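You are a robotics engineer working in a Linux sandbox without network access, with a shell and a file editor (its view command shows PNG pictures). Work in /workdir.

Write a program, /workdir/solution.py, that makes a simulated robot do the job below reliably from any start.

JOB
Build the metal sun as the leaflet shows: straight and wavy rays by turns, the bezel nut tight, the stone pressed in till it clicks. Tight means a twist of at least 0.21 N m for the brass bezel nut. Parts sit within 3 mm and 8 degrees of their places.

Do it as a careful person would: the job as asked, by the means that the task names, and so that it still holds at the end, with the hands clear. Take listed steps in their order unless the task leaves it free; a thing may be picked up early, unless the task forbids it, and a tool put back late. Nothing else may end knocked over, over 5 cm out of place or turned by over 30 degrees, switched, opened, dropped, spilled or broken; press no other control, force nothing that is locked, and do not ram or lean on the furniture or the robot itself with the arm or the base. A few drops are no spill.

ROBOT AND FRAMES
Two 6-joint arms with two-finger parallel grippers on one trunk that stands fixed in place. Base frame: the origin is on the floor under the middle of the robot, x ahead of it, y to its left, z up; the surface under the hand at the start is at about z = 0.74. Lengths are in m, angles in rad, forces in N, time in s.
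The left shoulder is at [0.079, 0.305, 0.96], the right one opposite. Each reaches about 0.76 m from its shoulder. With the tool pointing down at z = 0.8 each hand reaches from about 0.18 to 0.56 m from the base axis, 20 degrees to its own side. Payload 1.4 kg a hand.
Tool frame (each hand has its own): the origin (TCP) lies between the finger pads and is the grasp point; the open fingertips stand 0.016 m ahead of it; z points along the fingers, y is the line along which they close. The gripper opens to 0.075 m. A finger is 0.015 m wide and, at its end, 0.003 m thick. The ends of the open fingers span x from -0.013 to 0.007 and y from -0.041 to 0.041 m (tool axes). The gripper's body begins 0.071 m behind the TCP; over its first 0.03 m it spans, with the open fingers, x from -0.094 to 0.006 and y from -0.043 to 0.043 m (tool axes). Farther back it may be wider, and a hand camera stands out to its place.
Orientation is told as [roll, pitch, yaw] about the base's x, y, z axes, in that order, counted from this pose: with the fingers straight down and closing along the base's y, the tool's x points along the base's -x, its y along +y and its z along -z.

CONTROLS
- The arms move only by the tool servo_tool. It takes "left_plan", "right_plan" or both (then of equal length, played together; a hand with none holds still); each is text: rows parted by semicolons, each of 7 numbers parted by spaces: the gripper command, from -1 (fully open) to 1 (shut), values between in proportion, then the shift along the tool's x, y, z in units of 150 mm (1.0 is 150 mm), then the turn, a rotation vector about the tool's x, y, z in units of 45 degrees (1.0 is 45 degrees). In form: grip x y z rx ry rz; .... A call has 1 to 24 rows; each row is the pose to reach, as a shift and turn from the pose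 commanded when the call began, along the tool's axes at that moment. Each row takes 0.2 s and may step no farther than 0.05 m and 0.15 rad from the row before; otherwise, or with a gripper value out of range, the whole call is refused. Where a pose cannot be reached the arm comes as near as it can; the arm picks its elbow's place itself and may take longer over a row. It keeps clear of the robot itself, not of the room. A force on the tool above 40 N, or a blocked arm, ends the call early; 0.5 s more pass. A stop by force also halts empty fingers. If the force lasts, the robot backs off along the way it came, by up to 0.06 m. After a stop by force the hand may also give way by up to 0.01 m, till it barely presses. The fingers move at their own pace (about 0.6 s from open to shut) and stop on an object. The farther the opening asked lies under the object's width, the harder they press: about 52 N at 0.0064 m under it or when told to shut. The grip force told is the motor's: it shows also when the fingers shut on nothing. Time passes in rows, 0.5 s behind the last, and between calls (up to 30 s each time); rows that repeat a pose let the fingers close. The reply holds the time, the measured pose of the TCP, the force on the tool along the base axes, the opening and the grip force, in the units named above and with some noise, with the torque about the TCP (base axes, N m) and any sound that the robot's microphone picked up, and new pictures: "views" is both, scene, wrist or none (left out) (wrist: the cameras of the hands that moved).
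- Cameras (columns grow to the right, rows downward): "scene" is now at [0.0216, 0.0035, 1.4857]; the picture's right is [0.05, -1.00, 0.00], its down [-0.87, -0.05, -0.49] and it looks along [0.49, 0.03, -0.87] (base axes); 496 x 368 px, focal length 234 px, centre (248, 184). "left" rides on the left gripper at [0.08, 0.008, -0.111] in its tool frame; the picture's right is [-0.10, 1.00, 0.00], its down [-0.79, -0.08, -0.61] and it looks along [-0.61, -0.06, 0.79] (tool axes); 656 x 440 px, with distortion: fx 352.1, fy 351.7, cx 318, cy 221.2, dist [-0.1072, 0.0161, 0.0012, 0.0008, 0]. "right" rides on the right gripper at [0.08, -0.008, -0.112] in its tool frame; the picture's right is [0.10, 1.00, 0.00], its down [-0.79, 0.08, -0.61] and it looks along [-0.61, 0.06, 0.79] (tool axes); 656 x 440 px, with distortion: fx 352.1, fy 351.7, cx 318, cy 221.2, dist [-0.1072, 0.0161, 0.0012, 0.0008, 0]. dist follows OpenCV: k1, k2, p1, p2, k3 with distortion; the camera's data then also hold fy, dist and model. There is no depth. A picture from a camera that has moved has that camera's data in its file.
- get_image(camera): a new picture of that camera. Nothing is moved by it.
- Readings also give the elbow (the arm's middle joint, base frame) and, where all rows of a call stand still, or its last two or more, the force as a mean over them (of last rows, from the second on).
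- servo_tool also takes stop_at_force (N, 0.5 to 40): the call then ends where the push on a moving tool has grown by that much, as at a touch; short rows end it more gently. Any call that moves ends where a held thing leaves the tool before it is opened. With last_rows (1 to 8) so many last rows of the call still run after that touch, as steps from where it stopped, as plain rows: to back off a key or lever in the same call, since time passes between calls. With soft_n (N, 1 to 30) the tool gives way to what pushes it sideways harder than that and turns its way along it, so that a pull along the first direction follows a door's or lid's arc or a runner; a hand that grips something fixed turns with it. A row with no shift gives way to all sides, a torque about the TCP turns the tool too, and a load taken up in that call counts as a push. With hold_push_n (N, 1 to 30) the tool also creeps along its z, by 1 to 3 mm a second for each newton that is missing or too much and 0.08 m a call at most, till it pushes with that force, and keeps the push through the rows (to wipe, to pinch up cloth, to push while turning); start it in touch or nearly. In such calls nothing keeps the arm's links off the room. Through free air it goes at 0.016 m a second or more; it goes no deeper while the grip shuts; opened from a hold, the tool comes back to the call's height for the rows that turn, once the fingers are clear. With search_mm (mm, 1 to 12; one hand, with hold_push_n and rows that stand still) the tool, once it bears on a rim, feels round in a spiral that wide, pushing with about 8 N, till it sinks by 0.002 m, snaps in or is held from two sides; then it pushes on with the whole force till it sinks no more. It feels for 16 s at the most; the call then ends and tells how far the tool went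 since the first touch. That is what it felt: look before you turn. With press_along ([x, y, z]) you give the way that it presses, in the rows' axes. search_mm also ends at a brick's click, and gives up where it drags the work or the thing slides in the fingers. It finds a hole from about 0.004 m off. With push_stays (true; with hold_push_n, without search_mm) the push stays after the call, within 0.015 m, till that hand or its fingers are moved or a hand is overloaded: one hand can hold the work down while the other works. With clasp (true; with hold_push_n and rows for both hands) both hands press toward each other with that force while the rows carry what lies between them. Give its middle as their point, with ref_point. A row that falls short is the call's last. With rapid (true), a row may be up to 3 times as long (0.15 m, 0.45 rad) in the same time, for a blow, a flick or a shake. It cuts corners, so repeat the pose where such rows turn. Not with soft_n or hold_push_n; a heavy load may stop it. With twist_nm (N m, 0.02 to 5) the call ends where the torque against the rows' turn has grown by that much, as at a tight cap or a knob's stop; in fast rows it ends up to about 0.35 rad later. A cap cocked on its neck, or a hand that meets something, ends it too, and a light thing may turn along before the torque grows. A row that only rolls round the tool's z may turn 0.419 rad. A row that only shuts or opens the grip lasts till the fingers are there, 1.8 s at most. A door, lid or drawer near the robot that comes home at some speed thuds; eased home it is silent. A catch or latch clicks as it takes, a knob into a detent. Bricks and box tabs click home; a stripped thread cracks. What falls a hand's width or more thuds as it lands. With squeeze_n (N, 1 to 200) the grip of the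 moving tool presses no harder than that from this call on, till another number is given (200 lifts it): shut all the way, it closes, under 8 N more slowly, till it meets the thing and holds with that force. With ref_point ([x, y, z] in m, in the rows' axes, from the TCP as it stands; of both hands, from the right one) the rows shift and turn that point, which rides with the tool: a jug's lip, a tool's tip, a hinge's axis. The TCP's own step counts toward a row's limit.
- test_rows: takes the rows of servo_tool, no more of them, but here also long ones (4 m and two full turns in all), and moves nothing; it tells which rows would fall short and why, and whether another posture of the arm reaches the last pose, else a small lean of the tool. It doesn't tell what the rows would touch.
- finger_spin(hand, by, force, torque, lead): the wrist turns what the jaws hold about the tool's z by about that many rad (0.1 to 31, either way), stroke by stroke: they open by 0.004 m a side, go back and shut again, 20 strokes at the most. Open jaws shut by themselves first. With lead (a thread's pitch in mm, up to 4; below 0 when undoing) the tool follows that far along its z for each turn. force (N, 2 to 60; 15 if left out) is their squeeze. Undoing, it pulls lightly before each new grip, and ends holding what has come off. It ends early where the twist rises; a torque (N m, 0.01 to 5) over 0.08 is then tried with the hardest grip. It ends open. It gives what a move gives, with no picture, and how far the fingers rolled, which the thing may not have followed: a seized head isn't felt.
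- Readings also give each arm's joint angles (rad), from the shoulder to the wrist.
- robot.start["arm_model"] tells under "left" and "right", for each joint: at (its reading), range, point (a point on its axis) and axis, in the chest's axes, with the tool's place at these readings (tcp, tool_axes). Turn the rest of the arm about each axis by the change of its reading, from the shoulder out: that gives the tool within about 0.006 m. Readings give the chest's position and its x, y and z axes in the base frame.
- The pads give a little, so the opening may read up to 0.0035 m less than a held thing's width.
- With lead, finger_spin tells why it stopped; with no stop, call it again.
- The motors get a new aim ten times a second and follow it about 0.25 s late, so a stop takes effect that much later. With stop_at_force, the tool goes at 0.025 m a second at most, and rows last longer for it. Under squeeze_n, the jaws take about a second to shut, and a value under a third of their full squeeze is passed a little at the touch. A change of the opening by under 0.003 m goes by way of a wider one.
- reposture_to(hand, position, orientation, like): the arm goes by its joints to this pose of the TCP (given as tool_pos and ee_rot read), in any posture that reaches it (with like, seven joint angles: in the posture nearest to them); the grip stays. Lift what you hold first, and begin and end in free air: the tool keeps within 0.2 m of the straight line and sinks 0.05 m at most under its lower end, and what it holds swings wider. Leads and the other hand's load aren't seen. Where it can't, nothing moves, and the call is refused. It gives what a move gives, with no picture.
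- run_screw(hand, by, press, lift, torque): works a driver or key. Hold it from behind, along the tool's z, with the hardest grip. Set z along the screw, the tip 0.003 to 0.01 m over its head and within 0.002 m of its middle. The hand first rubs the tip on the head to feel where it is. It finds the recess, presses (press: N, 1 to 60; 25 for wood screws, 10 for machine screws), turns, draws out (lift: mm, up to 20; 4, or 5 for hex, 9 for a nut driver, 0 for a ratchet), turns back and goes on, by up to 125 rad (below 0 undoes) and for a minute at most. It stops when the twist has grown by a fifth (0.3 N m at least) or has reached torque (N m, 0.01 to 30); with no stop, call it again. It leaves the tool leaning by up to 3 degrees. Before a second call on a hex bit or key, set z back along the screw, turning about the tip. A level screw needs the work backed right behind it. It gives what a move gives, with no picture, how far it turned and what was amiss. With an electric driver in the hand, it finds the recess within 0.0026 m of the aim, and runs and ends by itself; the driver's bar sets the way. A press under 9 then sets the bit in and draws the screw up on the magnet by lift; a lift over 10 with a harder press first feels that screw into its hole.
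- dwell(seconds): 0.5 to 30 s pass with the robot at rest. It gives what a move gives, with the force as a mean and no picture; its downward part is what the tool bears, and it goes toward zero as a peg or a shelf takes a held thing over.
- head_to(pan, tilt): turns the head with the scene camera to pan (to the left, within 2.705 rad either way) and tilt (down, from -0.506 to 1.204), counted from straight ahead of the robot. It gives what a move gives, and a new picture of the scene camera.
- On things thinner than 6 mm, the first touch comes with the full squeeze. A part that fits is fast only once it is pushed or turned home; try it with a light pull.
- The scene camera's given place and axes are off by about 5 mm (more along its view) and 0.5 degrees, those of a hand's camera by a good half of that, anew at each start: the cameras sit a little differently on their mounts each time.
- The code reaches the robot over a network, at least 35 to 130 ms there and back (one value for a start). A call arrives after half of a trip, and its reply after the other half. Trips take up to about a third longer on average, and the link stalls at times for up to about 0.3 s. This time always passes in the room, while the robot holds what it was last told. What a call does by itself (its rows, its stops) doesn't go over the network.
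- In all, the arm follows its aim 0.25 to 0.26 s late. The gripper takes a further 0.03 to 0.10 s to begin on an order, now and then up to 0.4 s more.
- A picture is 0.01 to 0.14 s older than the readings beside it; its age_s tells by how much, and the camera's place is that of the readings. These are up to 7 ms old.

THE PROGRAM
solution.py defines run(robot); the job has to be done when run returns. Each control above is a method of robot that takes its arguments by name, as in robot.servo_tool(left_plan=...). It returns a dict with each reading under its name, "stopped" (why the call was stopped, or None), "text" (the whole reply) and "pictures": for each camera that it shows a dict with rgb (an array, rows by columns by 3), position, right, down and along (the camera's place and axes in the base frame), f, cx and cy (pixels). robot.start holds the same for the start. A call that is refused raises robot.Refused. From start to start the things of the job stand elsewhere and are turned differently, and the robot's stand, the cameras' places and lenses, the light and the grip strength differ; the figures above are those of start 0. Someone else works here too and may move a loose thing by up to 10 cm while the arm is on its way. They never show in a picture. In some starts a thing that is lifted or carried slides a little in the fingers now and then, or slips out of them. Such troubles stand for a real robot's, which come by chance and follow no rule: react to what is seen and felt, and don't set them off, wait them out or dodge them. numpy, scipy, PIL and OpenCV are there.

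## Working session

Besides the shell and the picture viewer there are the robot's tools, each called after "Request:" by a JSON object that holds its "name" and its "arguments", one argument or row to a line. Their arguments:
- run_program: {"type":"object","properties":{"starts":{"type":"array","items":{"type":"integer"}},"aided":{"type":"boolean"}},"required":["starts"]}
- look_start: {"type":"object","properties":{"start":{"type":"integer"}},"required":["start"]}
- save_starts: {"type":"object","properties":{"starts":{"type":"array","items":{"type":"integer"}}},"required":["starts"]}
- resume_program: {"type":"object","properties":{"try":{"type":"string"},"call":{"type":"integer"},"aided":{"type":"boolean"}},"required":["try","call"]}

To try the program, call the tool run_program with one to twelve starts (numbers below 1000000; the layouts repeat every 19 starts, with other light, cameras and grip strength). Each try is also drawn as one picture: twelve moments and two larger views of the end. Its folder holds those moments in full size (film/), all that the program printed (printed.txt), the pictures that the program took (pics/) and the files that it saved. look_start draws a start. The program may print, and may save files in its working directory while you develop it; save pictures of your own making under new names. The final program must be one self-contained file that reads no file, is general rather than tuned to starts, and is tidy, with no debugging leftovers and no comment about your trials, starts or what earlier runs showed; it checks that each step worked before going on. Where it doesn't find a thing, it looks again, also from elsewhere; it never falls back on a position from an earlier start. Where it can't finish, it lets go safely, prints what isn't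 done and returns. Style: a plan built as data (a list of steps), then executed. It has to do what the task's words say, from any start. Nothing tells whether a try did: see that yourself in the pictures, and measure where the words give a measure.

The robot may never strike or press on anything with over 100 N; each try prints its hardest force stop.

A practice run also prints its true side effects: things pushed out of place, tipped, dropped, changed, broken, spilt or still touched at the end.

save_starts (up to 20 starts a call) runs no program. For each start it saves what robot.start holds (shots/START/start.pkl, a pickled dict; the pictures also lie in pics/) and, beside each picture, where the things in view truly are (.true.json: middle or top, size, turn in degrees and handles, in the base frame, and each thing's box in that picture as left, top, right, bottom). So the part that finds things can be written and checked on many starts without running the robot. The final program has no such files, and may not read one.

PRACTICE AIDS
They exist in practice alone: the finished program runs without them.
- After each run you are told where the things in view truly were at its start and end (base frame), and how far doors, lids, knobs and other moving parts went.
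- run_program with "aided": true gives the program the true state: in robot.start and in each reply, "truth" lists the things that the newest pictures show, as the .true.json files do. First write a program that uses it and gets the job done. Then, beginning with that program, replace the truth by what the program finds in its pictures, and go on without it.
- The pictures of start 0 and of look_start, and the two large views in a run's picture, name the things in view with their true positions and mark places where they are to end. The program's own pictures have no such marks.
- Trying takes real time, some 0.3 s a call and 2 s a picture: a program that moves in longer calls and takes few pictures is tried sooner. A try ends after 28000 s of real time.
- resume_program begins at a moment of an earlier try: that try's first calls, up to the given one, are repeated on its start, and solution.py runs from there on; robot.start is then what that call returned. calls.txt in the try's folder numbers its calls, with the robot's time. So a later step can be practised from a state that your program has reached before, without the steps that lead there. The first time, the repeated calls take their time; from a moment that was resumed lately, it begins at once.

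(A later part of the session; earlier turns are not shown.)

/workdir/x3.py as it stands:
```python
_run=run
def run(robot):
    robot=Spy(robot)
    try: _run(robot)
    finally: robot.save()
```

```bash
cd /workdir && cat > ta.py <<'E'
from lib import *
L=pickle.load(open('runs/018_start9/log.pkl','rb'))
for i in range(430,612):
    n,k,r=L[i]
    if n=='get_image' and i>436: print(i,[(t['name'][-5:],t['foot_top_z'],t['yaw'],t['tilt']) for t in r['truth'] if 'nut' in t['name'] or 'plate' in t['name'] or 'hub' in t['name']],[(t['foot_top_z'],t['tilt']) for t in r['truth'] if 'ray' in t['name'] and (t['tilt'] or t['foot_top_z'][1]>.7515)])
L=pickle.load(open('runs/018_start2/log.pkl','rb'))
for i in range(660,678):
    n,k,r=L[i]
    if n=='servo_tool': print(i,r['left_tool_pos'],r['left_force'],r['left_moment'],r['left_gripper_width'],r['left_gripper_force'],r.get('heard',''))
    else: print(i,[(t['name'][-5:],t['foot_top_z'],t['yaw'],t['tilt']) for t in r['truth'] if 'nut' in t['name'] or 'stone' in t['name'] or 'hub' in t['name']])
for s in 1,4,7,10,12,16:
    L=pickle.load(open(f'runs/018_start{s}/log.pkl','rb')); side='left' if s in(12,16) else 'right'
    j=[i for i,l in enumerate(L) if l[2].get('heard')][0]
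    print(s,[(L[i][2].get(side+'_force',[0,0,0])[2],L[i][2].get(side+'_gripper_width'),L[i][2].get('heard','')) for i in range(j-3,j+2)],[[(t['foot_top_z']) for t in l[2].get('truth',[]) if 'stone' in t['name'] or 'nut' in t['name']] for l in L[j-12:] if l[0]=='get_image'])
E
python ta.py
```

```text
439 [('n hub', [0.74, 0.769], 162.0, 0), ('plate', [0.748, 0.761], 27.0, 0), ('l nut', [0.74, 0.756], -133.0, 0)] []
443 [('n hub', [0.74, 0.769], 162.0, 0), ('plate', [0.748, 0.761], 27.0, 0), ('l nut', [0.74, 0.756], -133.0, 0)] []
449 [('n hub', [0.74, 0.769], 162.0, 0), ('plate', [0.748, 0.761], 27.0, 0), ('l nut', [0.777, 0.794], -10.0, 1)] []
455 [('n hub', [0.74, 0.769], 162.0, 0), ('plate', [0.748, 0.761], 27.0, 0), ('l nut', [0.776, 0.792], -10.0, 1)] []
458 [('n hub', [0.74, 0.769], 162.0, 0), ('plate', [0.748, 0.761], 27.0, 0), ('l nut', [0.775, 0.792], -10.0, 2)] []
470 [('n hub', [0.74, 0.769], 161.0, 0), ('plate', [0.748, 0.761], 27.0, 0), ('l nut', [0.768, 0.784], -170.0, 0)] []
478 [('n hub', [0.74, 0.769], 161.0, 0), ('plate', [0.748, 0.761], 26.0, 0), ('l nut', [0.767, 0.783], 27.0, 0)] []
487 [('n hub', [0.74, 0.769], 161.0, 0), ('plate', [0.748, 0.761], 26.0, 0), ('l nut', [0.767, 0.783], -138.0, 0)] []
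497 [('n hub', [0.74, 0.769], 161.0, 0), ('plate', [0.748, 0.761], 26.0, 0), ('l nut', [0.766, 0.782], 60.0, 0)] []
507 [('n hub', [0.74, 0.769], 161.0, 0), ('plate', [0.748, 0.761], 26.0, 0), ('l nut', [0.766, 0.782], -106.0, 0)] []
516 [('n hub', [0.74, 0.769], 161.0, 0), ('plate', [0.748, 0.761], 26.0, 0), ('l nut', [0.765, 0.781], 91.0, 0)] []
525 [('n hub', [0.74, 0.769], 161.0, 0), ('plate', [0.748, 0.761], 26.0, 0), ('l nut', [0.765, 0.781], -71.0, 0)] []
534 [('n hub', [0.74, 0.769], 161.0, 0), ('plate', [0.748, 0.761], 26.0, 0), ('l nut', [0.764, 0.78], 129.0, 0)] []
544 [('n hub', [0.74, 0.769], 161.0, 0), ('plate', [0.748, 0.761], 26.0, 0), ('l nut', [0.763, 0.779], -33.0, 0)] []
553 [('n hub', [0.74, 0.769], 161.0, 0), ('plate', [0.748, 0.761], 26.0, 0), ('l nut', [0.763, 0.779], 163.0, 0)] []
578 [('n hub', [0.74, 0.769], 161.0, 0), ('plate', [0.748, 0.761], 26.0, 0), ('l nut', [0.763, 0.779], 72.0, 0)] []
609 [('n hub', [0.74, 0.769], 153.0, 0), ('plate', [0.748, 0.761], 17.0, 0), ('l nut', [0.762, 0.778], -2.0, 0)] []
660 [0.3873, 0.3831, 0.8008] [-1.9, -0.3, 1.2] [-0.04, 0.04, -0.01] 0.0244 58.1 
661 [('n hub', [0.74, 0.769], 115.0, 0), ('l nut', [0.761, 0.777], 25.0, 0), ('stone', [0.781, 0.798], 174.0, 1)]
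662 [0.3873, 0.3801, 0.8001] [0.0, 0.2, 0.8] [0.02, 0.04, -0.02] 0.0244 58.2 
663 [0.3872, 0.3792, 0.7996] [0.1, -0.1, 1.0] [-0.03, 0.04, -0.03] 0.0244 58.3 
664 [0.3871, 0.3807, 0.8006] [-0.8, 0.1, 0.6] [-0.04, 0.03, -0.04] 0.0244 58.2 
665 [('n hub', [0.74, 0.769], 115.0, 0), ('l nut', [0.761, 0.777], 25.0, 0), ('stone', [0.781, 0.797], 174.0, 1)]
666 [0.3873, 0.381, 0.793] [-0.7, 2.2, 1.7] [-0.22, -0.11, -0.02] 0.0244 58.3 snap
667 [0.3868, 0.3798, 0.7925] [-0.2, 1.2, 7.4] [-0.02, -0.11, -0.02] 0.0244 58.2 
668 [0.3869, 0.3808, 0.793] [-1.1, 0.9, 1.1] [0.02, -0.04, 0.02] 0.0244 58.6 pop
669 [0.3866, 0.3808, 0.7931] [-0.4, -0.1, 0.3] [0.03, 0.0, -0.03] 0.0355 0.1 
670 [0.3857, 0.3803, 0.8215] [0.0, 1.0, -0.7] [0.03, -0.05, -0.02] 0.0355 0.0 
671 [0.389, 0.3743, 0.8316] [0.7, -0.3, -0.1] [0.05, -0.03, -0.07] 0.0744 0.0 
672 [('n hub', [0.74, 0.769], 115.0, 0), ('l nut', [0.761, 0.777], 25.0, 0), ('stone', [0.773, 0.789], 174.0, 0)]
673 [0.1659, 0.4178, 0.952] [0.7, -1.0, -1.2] [0.0, -0.02, 0.02] 0.0744 0.0 
674 [('n hub', [0.74, 0.769], 115.0, 0), ('l nut', [0.761, 0.777], 25.0, 0), ('stone', [0.773, 0.789], 174.0, 0)]
675 [0.3911, 0.3749, 0.8306] [-2.6, 0.0, 0.2] [0.03, 0.02, 0.04] 0.0744 0.0 
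676 [('n hub', [0.74, 0.769], 115.0, 0), ('l nut', [0.761, 0.777], 25.0, 0), ('stone', [0.773, 0.789], 174.0, 0)]
677 [0.1663, 0.4171, 0.9519] [1.4, -0.8, -1.3] [0.01, -0.05, 0.03] 0.0744 0.1 
1 [(1.2, 0.0, ''), (0.6, 0.0, ''), (2.7, 0.0, ''), (3.9, 0.0, 'snap'), (0.2, 0.0, '')] [[[0.761, 0.777], [0.775, 0.79]], [[0.761, 0.777], [0.775, 0.79]], [[0.761, 0.777], [0.774, 0.789]]]
4 [(1.2, 0.0, ''), (0.1, 0.0, ''), (1.5, 0.0, ''), (3.8, 0.0, 'snap'), (5.3, 0.0, '')] [[[0.761, 0.777], [0.773, 0.789]], [[0.761, 0.777], [0.773, 0.789]], [[0.761, 0.777], [0.774, 0.789]]]
7 [(0.8, 0.0, ''), (0.7, 0.0, ''), (2.2, 0.0, ''), (3.7, 0.0, 'snap'), (-0.3, 0.0, '')] [[[0.761, 0.777], [0.775, 0.79]], [[0.761, 0.777], [0.775, 0.79]], [[0.761, 0.777], [0.774, 0.789]]]
10 [(1.0, 0.0246, ''), (0.7, 0.0246, ''), (0, None, ''), (0.7, 0.0246, 'snap'), (7.0, 0.0246, '')] [[[0.761, 0.777], [0.787, 0.802]], [[0.761, 0.777], [0.779, 0.795]], [[0.761, 0.777], [0.781, 0.796]], [[0.761, 0.777], [0.774, 0.789]], [[0.761, 0.777], [0.774, 0.789]]]
12 [(0.7, 0.0, ''), (1.0, 0.0, ''), (0.5, 0.0, ''), (3.2, 0.0, 'snap'), (0.1, 0.0, '')] [[[0.761, 0.777], [0.775, 0.79]], [[0.761, 0.777], [0.775, 0.79]], [[0.761, 0.777], [0.774, 0.789]]]
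16 [(0.7, 0.0, ''), (0.3, 0.0, ''), (2.1, 0.0, ''), (4.4, 0.0, 'snap'), (0.5, 0.0, '')] [[[0.761, 0.777], [0.775, 0.79]], [[0.761, 0.777], [0.775, 0.79]], [[0.761, 0.777], [0.774, 0.789]]]
```

```bash
cd /workdir && ls && wc -l src/*.py dbg.py x3.py
```

```text
__pycache__
build.sh
dbg.py
devlib.py
e1.py
e2.py
e3.py
e4.py
e5.py
f1.py
f2.py
f3.py
f4.py
f5.py
f6.py
f7.py
f8.py
f9.py
fit0.py
hubfits.pkl
kin.py
lg.sh
lib.py
mksnap.py
mont.py
obs006.pkl
pics
pv.py
replay.py
runs
shapefit.py
shots
solution.py
src
start0
straight_obs.pkl
sub.py
t1.py
t2.py
t3.py
t4.py
t4b.py
t5.py
ta.py
truth.py
truth_all.txt
v
vis0.py
wavy_obs.pkl
x1.py
x2.py
x3.py
x4.py
x5.py
x6.py
x7.py
x8.py
  167 src/a_geom.py
  127 src/b_shapes.py
  169 src/c_vision.py
   84 src/d_calib.py
  178 src/e_hand.py
   60 src/f_see.py
   81 src/g_table.py
  211 src/h_route.py
  472 src/i_work.py
   58 src/z_plan.py
   45 dbg.py
    5 x3.py
 1657 total
```

```bash
cd /workdir && cat src/a_geom.py src/b_shapes.py src/c_vision.py
```

```text
"""Builds the metal sun: ten rays into the hub, face plate, bezel nut and centre stone.

The head camera finds the parts roughly; the hand cameras measure them by fitting edge models.
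These fits also calibrate the arms as the work goes on. The hub is first set where one arm
reaches all round it, and parts that this arm can't take are handed on over the table.
"""
import copy
import itertools
from collections import Counter
from dataclasses import dataclass
from typing import Callable

import cv2
import numpy as np
from scipy import ndimage
from scipy.spatial import cKDTree
from scipy.spatial.transform import Rotation

MM = 1e-3
DEG = np.pi / 180
TABLE_Z = 0.74
SIDES = {"left": 1, "right": -1}
DOWN = np.diag([-1.0, 1.0, -1.0])


class Failure(Exception):
    """A step could not be done."""


# ---------------------------------------------------------------- poses (4 x 4 matrices)

def pose(xyz=(0, 0, 0), turn=(0, 0, 0)):
    """A pose from a position and a rotation vector or matrix."""
    m = np.eye(4)
    m[:3, :3] = turn if np.ndim(turn) == 2 else cv2.Rodrigues(np.array(turn, float))[0]
    m[:3, 3] = xyz
    return m


def shift(x=0.0, y=0.0, z=0.0):
    return pose((x, y, z))


def spin(angle):
    return pose(turn=(0, 0, angle))


def on_table(xy, yaw=0.0, height=0.0):
    return pose((xy[0], xy[1], TABLE_Z + height), (0, 0, yaw))


def many_on_table(x, y, yaw):
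    """Poses on the table for arrays that broadcast together."""
    x, y, yaw = np.broadcast_arrays(x, y, yaw)
    m = np.tile(shift(z=TABLE_Z), x.shape + (1, 1))
    m[..., 0, :] = np.stack([np.cos(yaw), -np.sin(yaw), 0 * x, x], -1)
    m[..., 1, :] = np.stack([np.sin(yaw), np.cos(yaw), 0 * x, y], -1)
    return m


def pointing(yaw=0.0, lean=0.0):
    """Tool axes with the fingers down, the camera looking along yaw, the tips leaning that way."""
    return spin(yaw) @ pose(turn=(0, -lean, 0)) @ pose(turn=DOWN)


def inv(m):
    return pose(-m[:3, :3].T @ m[:3, 3], m[:3, :3].T)


def carry(m, points):
    """Points moved by a pose, or by each of many poses."""
    if m.ndim == 2:
        return np.asarray(points) @ m[:3, :3].T + m[:3, 3]
    return np.asarray(points) @ np.swapaxes(m[..., :3, :3], -1, -2) + m[..., None, :3, 3]


def as_vector(m):
    return np.r_[m[:3, 3], Rotation.from_matrix(m[:3, :3]).as_rotvec()]


def as_pose(v):
    return pose(v[:3], v[3:])


def yaw_of(m):
    return np.arctan2(m[1, 0], m[0, 0])


def wrap(angle, period=2 * np.pi):
    return (angle + period / 2) % period - period / 2


def heading(angle):
    return np.array([np.cos(angle), np.sin(angle)])


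def bearing(step):
    return np.arctan2(step[..., 1], step[..., 0])


def levelled(m):
    """The pose with its tilt taken out."""
    return pose(m[:3, 3], (0, 0, yaw_of(m)))


def norm(v):
    return np.linalg.norm(v, axis=-1)


# ---------------------------------------------------------------- arm kinematics

class Arm:
    """Forward and closed-form inverse kinematics from the robot's own arm model."""
    JOINTS = [0, 1, 3, 4, 5, 6]
    SQUARE = np.array([0, 0, np.pi / 2, 0, np.pi / 2, 0])

    def __init__(self, model, chest):
        self.at = np.array(model["at"])[self.JOINTS]
        self.limits = np.array(model["range"])[self.JOINTS]
        self.points = np.array(model["point"])[self.JOINTS] + chest
        self.axes = np.array(model["axis"])[self.JOINTS]
        self.axes /= norm(self.axes)[:, None]
        tool_axes = Rotation.from_matrix(np.transpose(model["tool_axes"])).as_matrix()
        self.tool = pose(np.add(model["tcp"], chest), tool_axes)
        self.tool, self.points, self.axes = self.chain(self.SQUARE)
        self.at = self.SQUARE
        self.base = self.points[0, :2]
        self.wrist = carry(inv(self.tool), [*self.points[4, :2], self.points[5, 2]])

    def chain(self, q):
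        """The tool's pose, and a point and the axis of each joint."""
        m, points, axes = np.eye(4), [], []
        for point, axis, angle in zip(self.points, self.axes, q - self.at):
            points.append(carry(m, point))
            axes.append(m[:3, :3] @ axis)
            turn = cv2.Rodrigues(axis * angle)[0]
            m = m @ pose(point - turn @ point, turn)
        return m @ self.tool, np.array(points), np.array(axes)

    def forward(self, q):
        return self.chain(q)[0]

    def inverse(self, tools, offset=0):
        """Joint angles for one or many tool poses, and the least room left to a limit (rad)."""
        tools = np.asarray(tools)
        shoulder, elbow, bend_point, swing_point = self.points[1:5, ::2]
        upper, fore = norm(elbow - shoulder), norm(bend_point - elbow)
        rise = np.arctan2(*(bend_point - elbow)[::-1])
        w = tools[..., :3, :3] @ self.wrist + tools[..., :3, 3]
        flat = w[..., :2] - self.base
        azimuth = np.arctan2(flat[..., 1], flat[..., 0])
        c, s = np.cos(azimuth)[..., None], np.sin(azimuth)[..., None]
        out = c * tools[..., 0, :3] + s * tools[..., 1, :3]
        side = c * tools[..., 1, :3] - s * tools[..., 0, :3]
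        swing = np.arcsin(np.clip(side[..., 2], -1, 1))
        pitch = np.arctan2(-tools[..., 2, 2], out[..., 2])
        roll = np.arctan2(side[..., 0], side[..., 1])
        link = swing_point[0] - bend_point[0]
        r = norm(flat) + self.base[0] - shoulder[0] - link * np.cos(pitch)
        z = w[..., 2] - shoulder[1] + link * np.sin(pitch)
        stretch = (r * r + z * z - upper ** 2 - fore ** 2) / (2 * upper * fore)
        bend = np.arccos(np.clip(stretch, -1, 1))
        lift = np.pi / 2 - np.arctan2(z, r) - np.arctan2(fore * np.sin(bend), upper + fore * np.cos(bend))
        q = np.stack([azimuth * self.axes[0, 2], lift, bend + rise, pitch - lift - bend - rise + np.pi / 2,
                      np.pi / 2 + swing * self.axes[4, 2], roll * self.axes[5, 0]], -1) - offset
        room = np.minimum(q - self.limits[:, 0], self.limits[:, 1] - q).min(-1)
        return q, np.minimum(room, 2.5 * (0.995 - stretch))


# ---------------------------------------------------------------- models of the parts (faces in mm)

class Shape:
    """A mesh, with sample points along its edges."""

    def __init__(self, faces, gap=1.2 * MM):
        corners = np.concatenate([np.array(f, float) for f in faces])
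        _, first, index = np.unique(corners.round(4) + 0.0, axis=0, return_index=True, return_inverse=True)
        self.corners = v = corners[first] * MM
        triangles, normals = [], {}
        for ids in np.split(index.ravel(), np.cumsum([len(f) for f in faces])[:-1]):
            ids = list(dict.fromkeys(ids))
            normal = np.cross(v[ids], np.roll(v[ids], -1, 0)).sum(0)
            if len(ids) < 3 or norm(normal) < 1e-10:
                continue
            triangles += [(ids[0], a, b) for a, b in zip(ids[1:], ids[2:])]
            for a, b in zip(ids, ids[1:] + ids[:1]):
                normals.setdefault((min(a, b), max(a, b)), []).append(normal / norm(normal))
        samples = []
        for (a, b), pair in normals.items():
            if len(pair) == 2 and pair[0] @ pair[1] < 0.9999:
                along = v[b] - v[a]
                count = max(1, round(norm(along) / gap))
                samples += [(v[a] + along * (i + 0.5) / count, along / norm(along), *pair) for i in range(count)]
        self.points, self.tangents, self.left, self.right = np.array(samples).transpose(1, 0, 2)
        self.crease = (self.left * self.right).sum(1) < 0.85
        self.triangles = v[np.array(triangles)]

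    @staticmethod
    def joined(members):
        """One shape out of (shape, pose) pairs."""
        whole = copy.copy(members[0][0])
        for name in "corners", "points", "triangles":
            setattr(whole, name, np.concatenate([carry(m, getattr(shape, name)) for shape, m in members]))
        for name in "tangents", "left", "right":
            setattr(whole, name, np.concatenate([getattr(shape, name) @ m[:3, :3].T for shape, m in members]))
        whole.crease = np.concatenate([shape.crease for shape, _ in members])
        return whole

    def hides(self, eye, points):
        """Which of the points lie behind the mesh as seen from the eye."""
        a, b, c = (self.triangles - eye).transpose(1, 0, 2)
        volume = (a * np.cross(b, c)).sum(1)
        front = volume < -1e-14
        a, b, c, volume = a[front], b[front], c[front], volume[front, None]
        u, v, w = ((points - eye) @ (np.cross(p, q) / volume).T for p, q in ((b, c), (c, a), (a, b)))
        return ((u > 0) & (v > 0) & (w > 0) & (u + v + w > 1.002)).any(1)

    def edges_seen(self, eye):
        """Indices of the samples on outlines and creases that show from the eye."""
        left, right = (((eye - self.points) * n).sum(1) > 0 for n in (self.left, self.right))
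        k = np.flatnonzero((left != right) | (self.crease & left))
        return k[~self.hides(eye, self.points[k])]


def loft(rings):
    sides = [[a[i - 1], a[i], b[i], b[i - 1]] for a, b in zip(rings, rings[1:]) for i in range(len(a))]
    return sides + [list(rings[0])[::-1], list(rings[-1])]


def turned(profile, count=40):
    t = np.arange(count) * 2 * np.pi / count
    return loft([np.c_[r * np.cos(t), r * np.sin(t), np.full(count, z)] for r, z in profile])


def hub_faces(radius=46, top=7.7, floor=2, inner=30.9, wide=6.95, narrow=5.0, chamfer=0.8, stud=3.9, tip=28.7):
    def point(k, y, z, x=None):
        return carry(spin(k * np.pi / 5), [x or np.sqrt(radius ** 2 - y ** 2), y, z])

    faces, middle = [], []
    for k in range(10):
        rings = [[point(k, -narrow - e, z), point(k, -wide - e, z, inner - e),
                  point(k, wide + e, z, inner - e), point(k, narrow + e, z)]
                 for e, z in ((0, floor), (0, top - chamfer), (chamfer, top))]
        faces += [[a[i], a[i + 1], b[i + 1], b[i]] for a, b in zip(rings, rings[1:]) for i in range(3)]
        faces.append([point(k, 0, floor)] + rings[0][::-1])
        faces.append([point(k + 0.5, 0, top), point(k + 1, -narrow - chamfer, top),
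                      point(k + 1, -wide - chamfer, top, inner - chamfer), *rings[2][2:]])
        middle += rings[2][1:3]
        for s, j in ((1, k), (-1, k + 1)):
            y = s * narrow
            faces.append([point(k + 0.5, 0, 0), point(k + 0.5, 0, top), point(j, y + s * chamfer, top),
                          point(j, y, top - chamfer), point(j, y, floor), point(j, y, 0)][::s])
            faces.append([point(j, y, 0), point(j, y, floor), point(j, 0, floor), point(j, 0, 0)][::s])
            faces.append([(0, 0, 0), point(j, 0, 0), point(j, y, 0), point(k + 0.5, 0, 0)][::-s])
    return faces + [middle] + turned([(stud, top), (stud, tip - 1), (stud - 1, tip)], 16)


def ray_faces(spine):
    """A ray along x; the origin lies under its shoulder, and its dovetail tab behind that."""
    length, rings = spine[-1][0], []
    for x, y in spine:
        half = np.interp(x, [22, length], [9, 1.28])
        ridge = np.interp(x, [3, 8, 22, length], [7.5, 10.5, 10.5, 8.3])
        rings.append([(x, y + half, 0), (x, y + half, 7.5), (x, y, ridge), (x, y - half, 7.5), (x, y - half, 0)])
    tab = [[(x, y, 2.4), (x, y, 7.6), (x, -y, 7.6), (x, -y, 2.4)] for x, y in ((-15.25, 6.6), (0, 4.7))]
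    return loft(tab)[:-1] + loft(rings)


def finger_faces():
    """The finger on the +y side with the jaws shut, in the tool frame."""
    sections = (16, 6, -5.4, 0, 3.1), (-9.7, 5.5, -30.8, 1.4, 8.1), (-58, 3, -65.7, 2.3, 31.2)
    return loft([[(front, y0, z), (back, y0, z), (back, y1, z), (front, y1, z)]
                 for z, front, back, y0, y1 in sections])


def jaws(opening):
    finger = [np.array(f) + [0, opening / 2 / MM, 0] for f in finger_faces()]
    return Shape(finger + [(f * [1, -1, 1])[::-1] for f in finger])


WAVE = [(0, 0), (3, 0), (8, 0), (12, 0.68), (16, 2.27), (19, 3.29), (22, 3.53), (25, 2.51), (29, -0.3),
        (33, -2.96), (36, -4.28), (39, -4.78), (42, -4.32), (46, -2.36), (51, 1.18), (55, 3.56), (58, 4.55),
        (61.6, 4.45)]
SHAPES = {
    "hub": Shape(hub_faces()),
    "straight": Shape(ray_faces([(0, 0), (3, 0), (8, 0), (22, 0), (71.7, 0)])),
    "wavy": Shape(ray_faces(WAVE)),
    "plate": Shape(turned([(45, 0), (45, 1.5), (21.1, 4), (21.1, 13), (4.2, 13), (4.2, 0)], 48)[:-1]),
    "nut": Shape(turned([(15.8, 0), (15.8, 10.5), (14.8, 10.5), (14.8, 16.2), (13.05, 16.2), (13.05, 12.3)])),
    "stone": Shape(turned([(13, 0), (13, 9.5), (10.4, 11.8), (6, 14.4), (0.5, 15)])),
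}
RAYS = ("straight", "wavy")
NAMES = {"hub": "hub", "straight": "straight ray", "wavy": "wavy ray", "plate": "face plate", "nut": "bezel nut",
         "stone": "stone"}


# ---------------------------------------------------------------- pictures

@dataclass
class Fit:
    pose: np.ndarray      # of the thing, in the camera's frame
    weight: np.ndarray    # information matrix, for steps in the thing's frame
    score: float          # how many edge pixels agree
    share: float          # the share of the unhidden model edges that was found


class Picture:
    """One camera picture. `camera` is the best guess of the camera's pose in the base frame."""
    CHANNELS = np.array([[0.33, 0.4, 0.27], [0.55, 0.15, -0.7], [0.7, -0.9, 0.2]], np.float32)

    def __init__(self, data):
        self.rgb = np.ascontiguousarray(data["rgb"])
        self.focal = np.array([data["f"], data.get("fy", data["f"])])
        self.centre = np.array([data["cx"], data["cy"]])
        self.dist = data.get("dist", (0,) * 5)
        axes = np.transpose([data["right"], data["down"], data["along"]])
        self.camera = pose(data["position"], Rotation.from_matrix(axes).as_matrix())
        self.hidden = np.zeros(self.rgb.shape[:2], np.uint8)
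        self.edges = self.find_edges()

    def project(self, points):
        depth = np.maximum(points[..., 2], 1e-3)
        x, y = (np.clip(points[..., i] / depth, -2, 2) for i in (0, 1))
        k1, k2, p1, p2, k3 = self.dist
        r2 = x * x + y * y
        gain = 1 + r2 * (k1 + r2 * (k2 + r2 * k3))
        return np.stack([x * gain + 2 * p1 * x * y + p2 * (r2 + 2 * x * x),
                         y * gain + p1 * (r2 + 2 * y * y) + 2 * p2 * x * y], -1) * self.focal + self.centre

    def find_edges(self):
        """Sub-pixel colour edges: places, normals and weights."""
        image = cv2.GaussianBlur(self.rgb.astype(np.float32), (0, 0), 0.7) @ self.CHANNELS.T
        gx, gy = cv2.Scharr(image, -1, 1, 0) / 32, cv2.Scharr(image, -1, 0, 1) / 32
        xx, yy, xy = (gx * gx).sum(2), (gy * gy).sum(2), (gx * gy).sum(2)
        angle = 0.5 * np.arctan2(2 * xy, xx - yy)
        size = np.sqrt(0.5 * (xx + yy + np.hypot(xx - yy, 2 * xy)))
        v, u = np.indices(size.shape, np.float32)
        nu, nv = np.cos(angle), np.sin(angle)
        before, after = (cv2.remap(size, u + s * nu, v + s * nv, cv2.INTER_LINEAR) for s in (-1, 1))
        k = (size > before) & (size >= after) & (size > max(2.0, 2.5 * np.median(size)))
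        k[:2] = k[-2:] = k[:, :2] = k[:, -2:] = False
        offset = 0.5 * (before[k] - after[k]) / (before[k] + after[k] - 2 * size[k])
        normals = np.c_[nu[k], nv[k]]
        return np.c_[u[k], v[k]] + offset[:, None] * normals, normals, np.minimum(size[k] / 10, 1)

    def shows(self, pixels):
        u, v = np.round(pixels).astype(int).T
        rows, cols = self.hidden.shape
        inside = (u > 1) & (v > 1) & (u < cols - 2) & (v < rows - 2)
        return inside & (self.hidden[v.clip(0, rows - 1), u.clip(0, cols - 1)] == 0)

    def hide(self, shape, where, margin=3):
        """Leave out what a shape (posed in the camera's frame) covers."""
        mask = fill(self.hidden.shape, self.project(carry(where, shape.triangles)))
        self.hidden |= cv2.dilate(mask, cv2.getStructuringElement(cv2.MORPH_ELLIPSE, (2 * margin + 1,) * 2))

    def pair_edges(self, shape, where, samples, reach):
        """Pair each edge pixel with a model sample that is near and runs the same way."""
        places, normals, weights = self.edges
        points = carry(where, shape.points[samples])
        pixels = self.project(points)
        along = self.project(points + 1e-4 * shape.tangents[samples] @ where[:3, :3].T) - pixels
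        along /= norm(along)[:, None] + 1e-12
        across = along[:, ::-1] * [-1, 1]
        near = np.flatnonzero(((places > pixels.min(0) - reach) & (places < pixels.max(0) + reach)).all(1))
        near = near[self.shows(places[near])]
        distance, j = cKDTree(pixels).query(places[near], k=6, distance_upper_bound=reach + 2)
        j = np.minimum(j, len(samples) - 1)
        step = places[near, None] - pixels[j]
        slide = np.abs((step * along[j]).sum(2))
        unfit = np.isinf(distance) | (slide > 2.2) | (np.abs((across[j] * normals[near, None]).sum(2)) < 0.9)
        cost = np.abs((step * across[j]).sum(2)) + 0.1 * slide + 100 * unfit
        good = cost.min(1, initial=100) < reach
        j, near = j[good, cost[good].argmin(1)], near[good]
        return samples[j], places[near], across[j], weights[near]

    def fit(self, shape, guess, spread, reaches=(8, 6, 4, 3, 2, 1.5, 1.2), behind=()):
        """Fit a shape's edges. `behind` lists (shape, pose) of things that may hide some of them."""
        where, prior = guess, np.diag(1 / np.square(spread))
        for i, reach in enumerate(reaches):
            if i % 3 == 0:
                samples = shape.edges_seen(inv(where)[:3, 3])
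                for other, there in behind:
                    points = carry(inv(there) @ where, shape.points[samples])
                    samples = samples[~other.hides(inv(there)[:3, 3], points)]
                if len(samples) < 10:
                    return Fit(guess, np.zeros((6, 6)), 0.0, 0.0)
            j, places, across, weights = self.pair_edges(shape, where, samples, reach)
            for _ in range(2):
                points = carry(where, shape.points[j])
                pixels = self.project(points)
                miss = ((places - pixels) * across).sum(1)
                slope = ((self.project(points + 1e-5 * where[:3, :3].T[:, None]) - pixels) * across).sum(2).T / 1e-5
                slope = np.c_[slope, np.cross(shape.points[j], slope)]
                trust = weights / (1 + (3 * miss / reach) ** 2) * (0.6 / reach) ** 2
                weight = slope.T @ (slope * trust[:, None])
                pull = slope.T @ (trust * miss) + prior @ as_vector(inv(where) @ guess)
                where = where @ as_pose(np.linalg.solve(weight + prior, pull))
        pixels = self.project(carry(where, shape.points[samples]))
        pixels, close = pixels[self.shows(pixels)], places[np.abs(miss) < 0.9]
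        found = (cKDTree(close).query(pixels)[0] < 2).sum() if len(close) else 0
        return Fit(where, weight, (weights * np.exp(-2 * miss ** 2)).sum(), found / max(len(pixels), 30))

    def from_above(self, frame, x, y):
        """The picture laid on the plane z = 0 of a frame, rows along y; black where it's hidden."""
        grid = np.stack([*np.meshgrid(x, y), np.zeros((len(y), len(x)))], -1)
        pixels = self.project(carry(inv(self.camera) @ frame, grid)).astype(np.float32)
        return cv2.remap(self.rgb * (self.hidden == 0)[..., None], pixels, None, cv2.INTER_LINEAR).astype(np.float32)

    def search(self, kind, xy, radius, height=0.0):
        """Likely poses (base frame) of a part lying near xy, by its colour and its silhouette."""
        corners, cell = SHAPES[kind].corners, MM if radius < 0.05 else 1.5 * MM
        middle = np.array([(corners[:, 0].min() + corners[:, 0].max()) / 2, 0, 0])
        half, play = int(norm(corners - middle)[:].max() / cell) + 14, int(radius / cell)
        steps = np.arange(-half - play, half + play + 1) * cell
        plane = on_table(xy, height=height + 4 * MM)
        likeness = colour_match(self.from_above(plane, steps, steps), kind)
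        eye, found = (inv(plane) @ self.camera)[:3, 3], []
        for yaw in np.arange(0, 360, 5) * DEG if kind in RAYS else [0.0]:
            place = spin(yaw) @ pose(-middle)
            points = carry(shift(z=-4 * MM) @ place, SHAPES[kind].triangles)
            shadow = eye[:2] + (points[..., :2] - eye[:2]) * eye[2] / (eye[2] - points[..., 2:])
            body = fill((2 * half + 1,) * 2, shadow / cell + half).astype(np.float32)
            ring = cv2.dilate(body, np.ones((9, 9))) - body
            scores = cv2.matchTemplate(likeness, body / body.sum() - ring / ring.sum(), cv2.TM_CCORR)
            for _ in range(2):
                _, score, _, peak = cv2.minMaxLoc(scores)
                found.append((score, on_table(xy + (np.array(peak) - play) * cell, height=height) @ place))
                cv2.circle(scores, peak, int(0.02 / cell), -2, -1)
        distinct = []
        for score, place in sorted(found, key=lambda f: -f[0]):
            steps = [as_vector(inv(place) @ other) for other in distinct]
            if score > 0.5 and all(norm(s[:2]) > 0.012 or abs(s[5]) > 0.3 for s in steps):
                distinct.append(place)
        return distinct[:5]


def fill(size, triangles):
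    mask = np.zeros(size, np.uint8)
    for triangle in np.round(triangles * 16).astype(np.int32):
        cv2.fillConvexPoly(mask, triangle, 1, shift=4)
    return mask


def balanced(image):
    """The image with the grey table made neutral, and the table's brightness."""
    grey = (image.min(2) > 45) & (np.ptp(image, axis=2) < 0.2 * image.max(2))
    table = np.median(image[grey], axis=0) if grey.sum() > 100 else np.full(3, 150.0)
    return image * (table.mean() / table).astype(np.float32), table.mean()


def colour_match(image, kind):
    """From 1 where the colour suits the part to -1 on the table; 0 where it can't be told."""
    image, level = balanced(image)
    warmth = (image[..., 0] - image[..., 2]) / (image.sum(2) + 20)
    if kind == "stone":
        match = np.clip((-warmth - 0.12) / 0.06, -1, 1)
    else:
        match = np.clip((warmth - 0.07) / 0.05, -1, 1)
        glint = image.mean(2) > min(1.25 * level, 245)
        match[glint] = np.maximum(match[glint], 0.3)
    match[image.max(2) < 25] = 0
    return match
```

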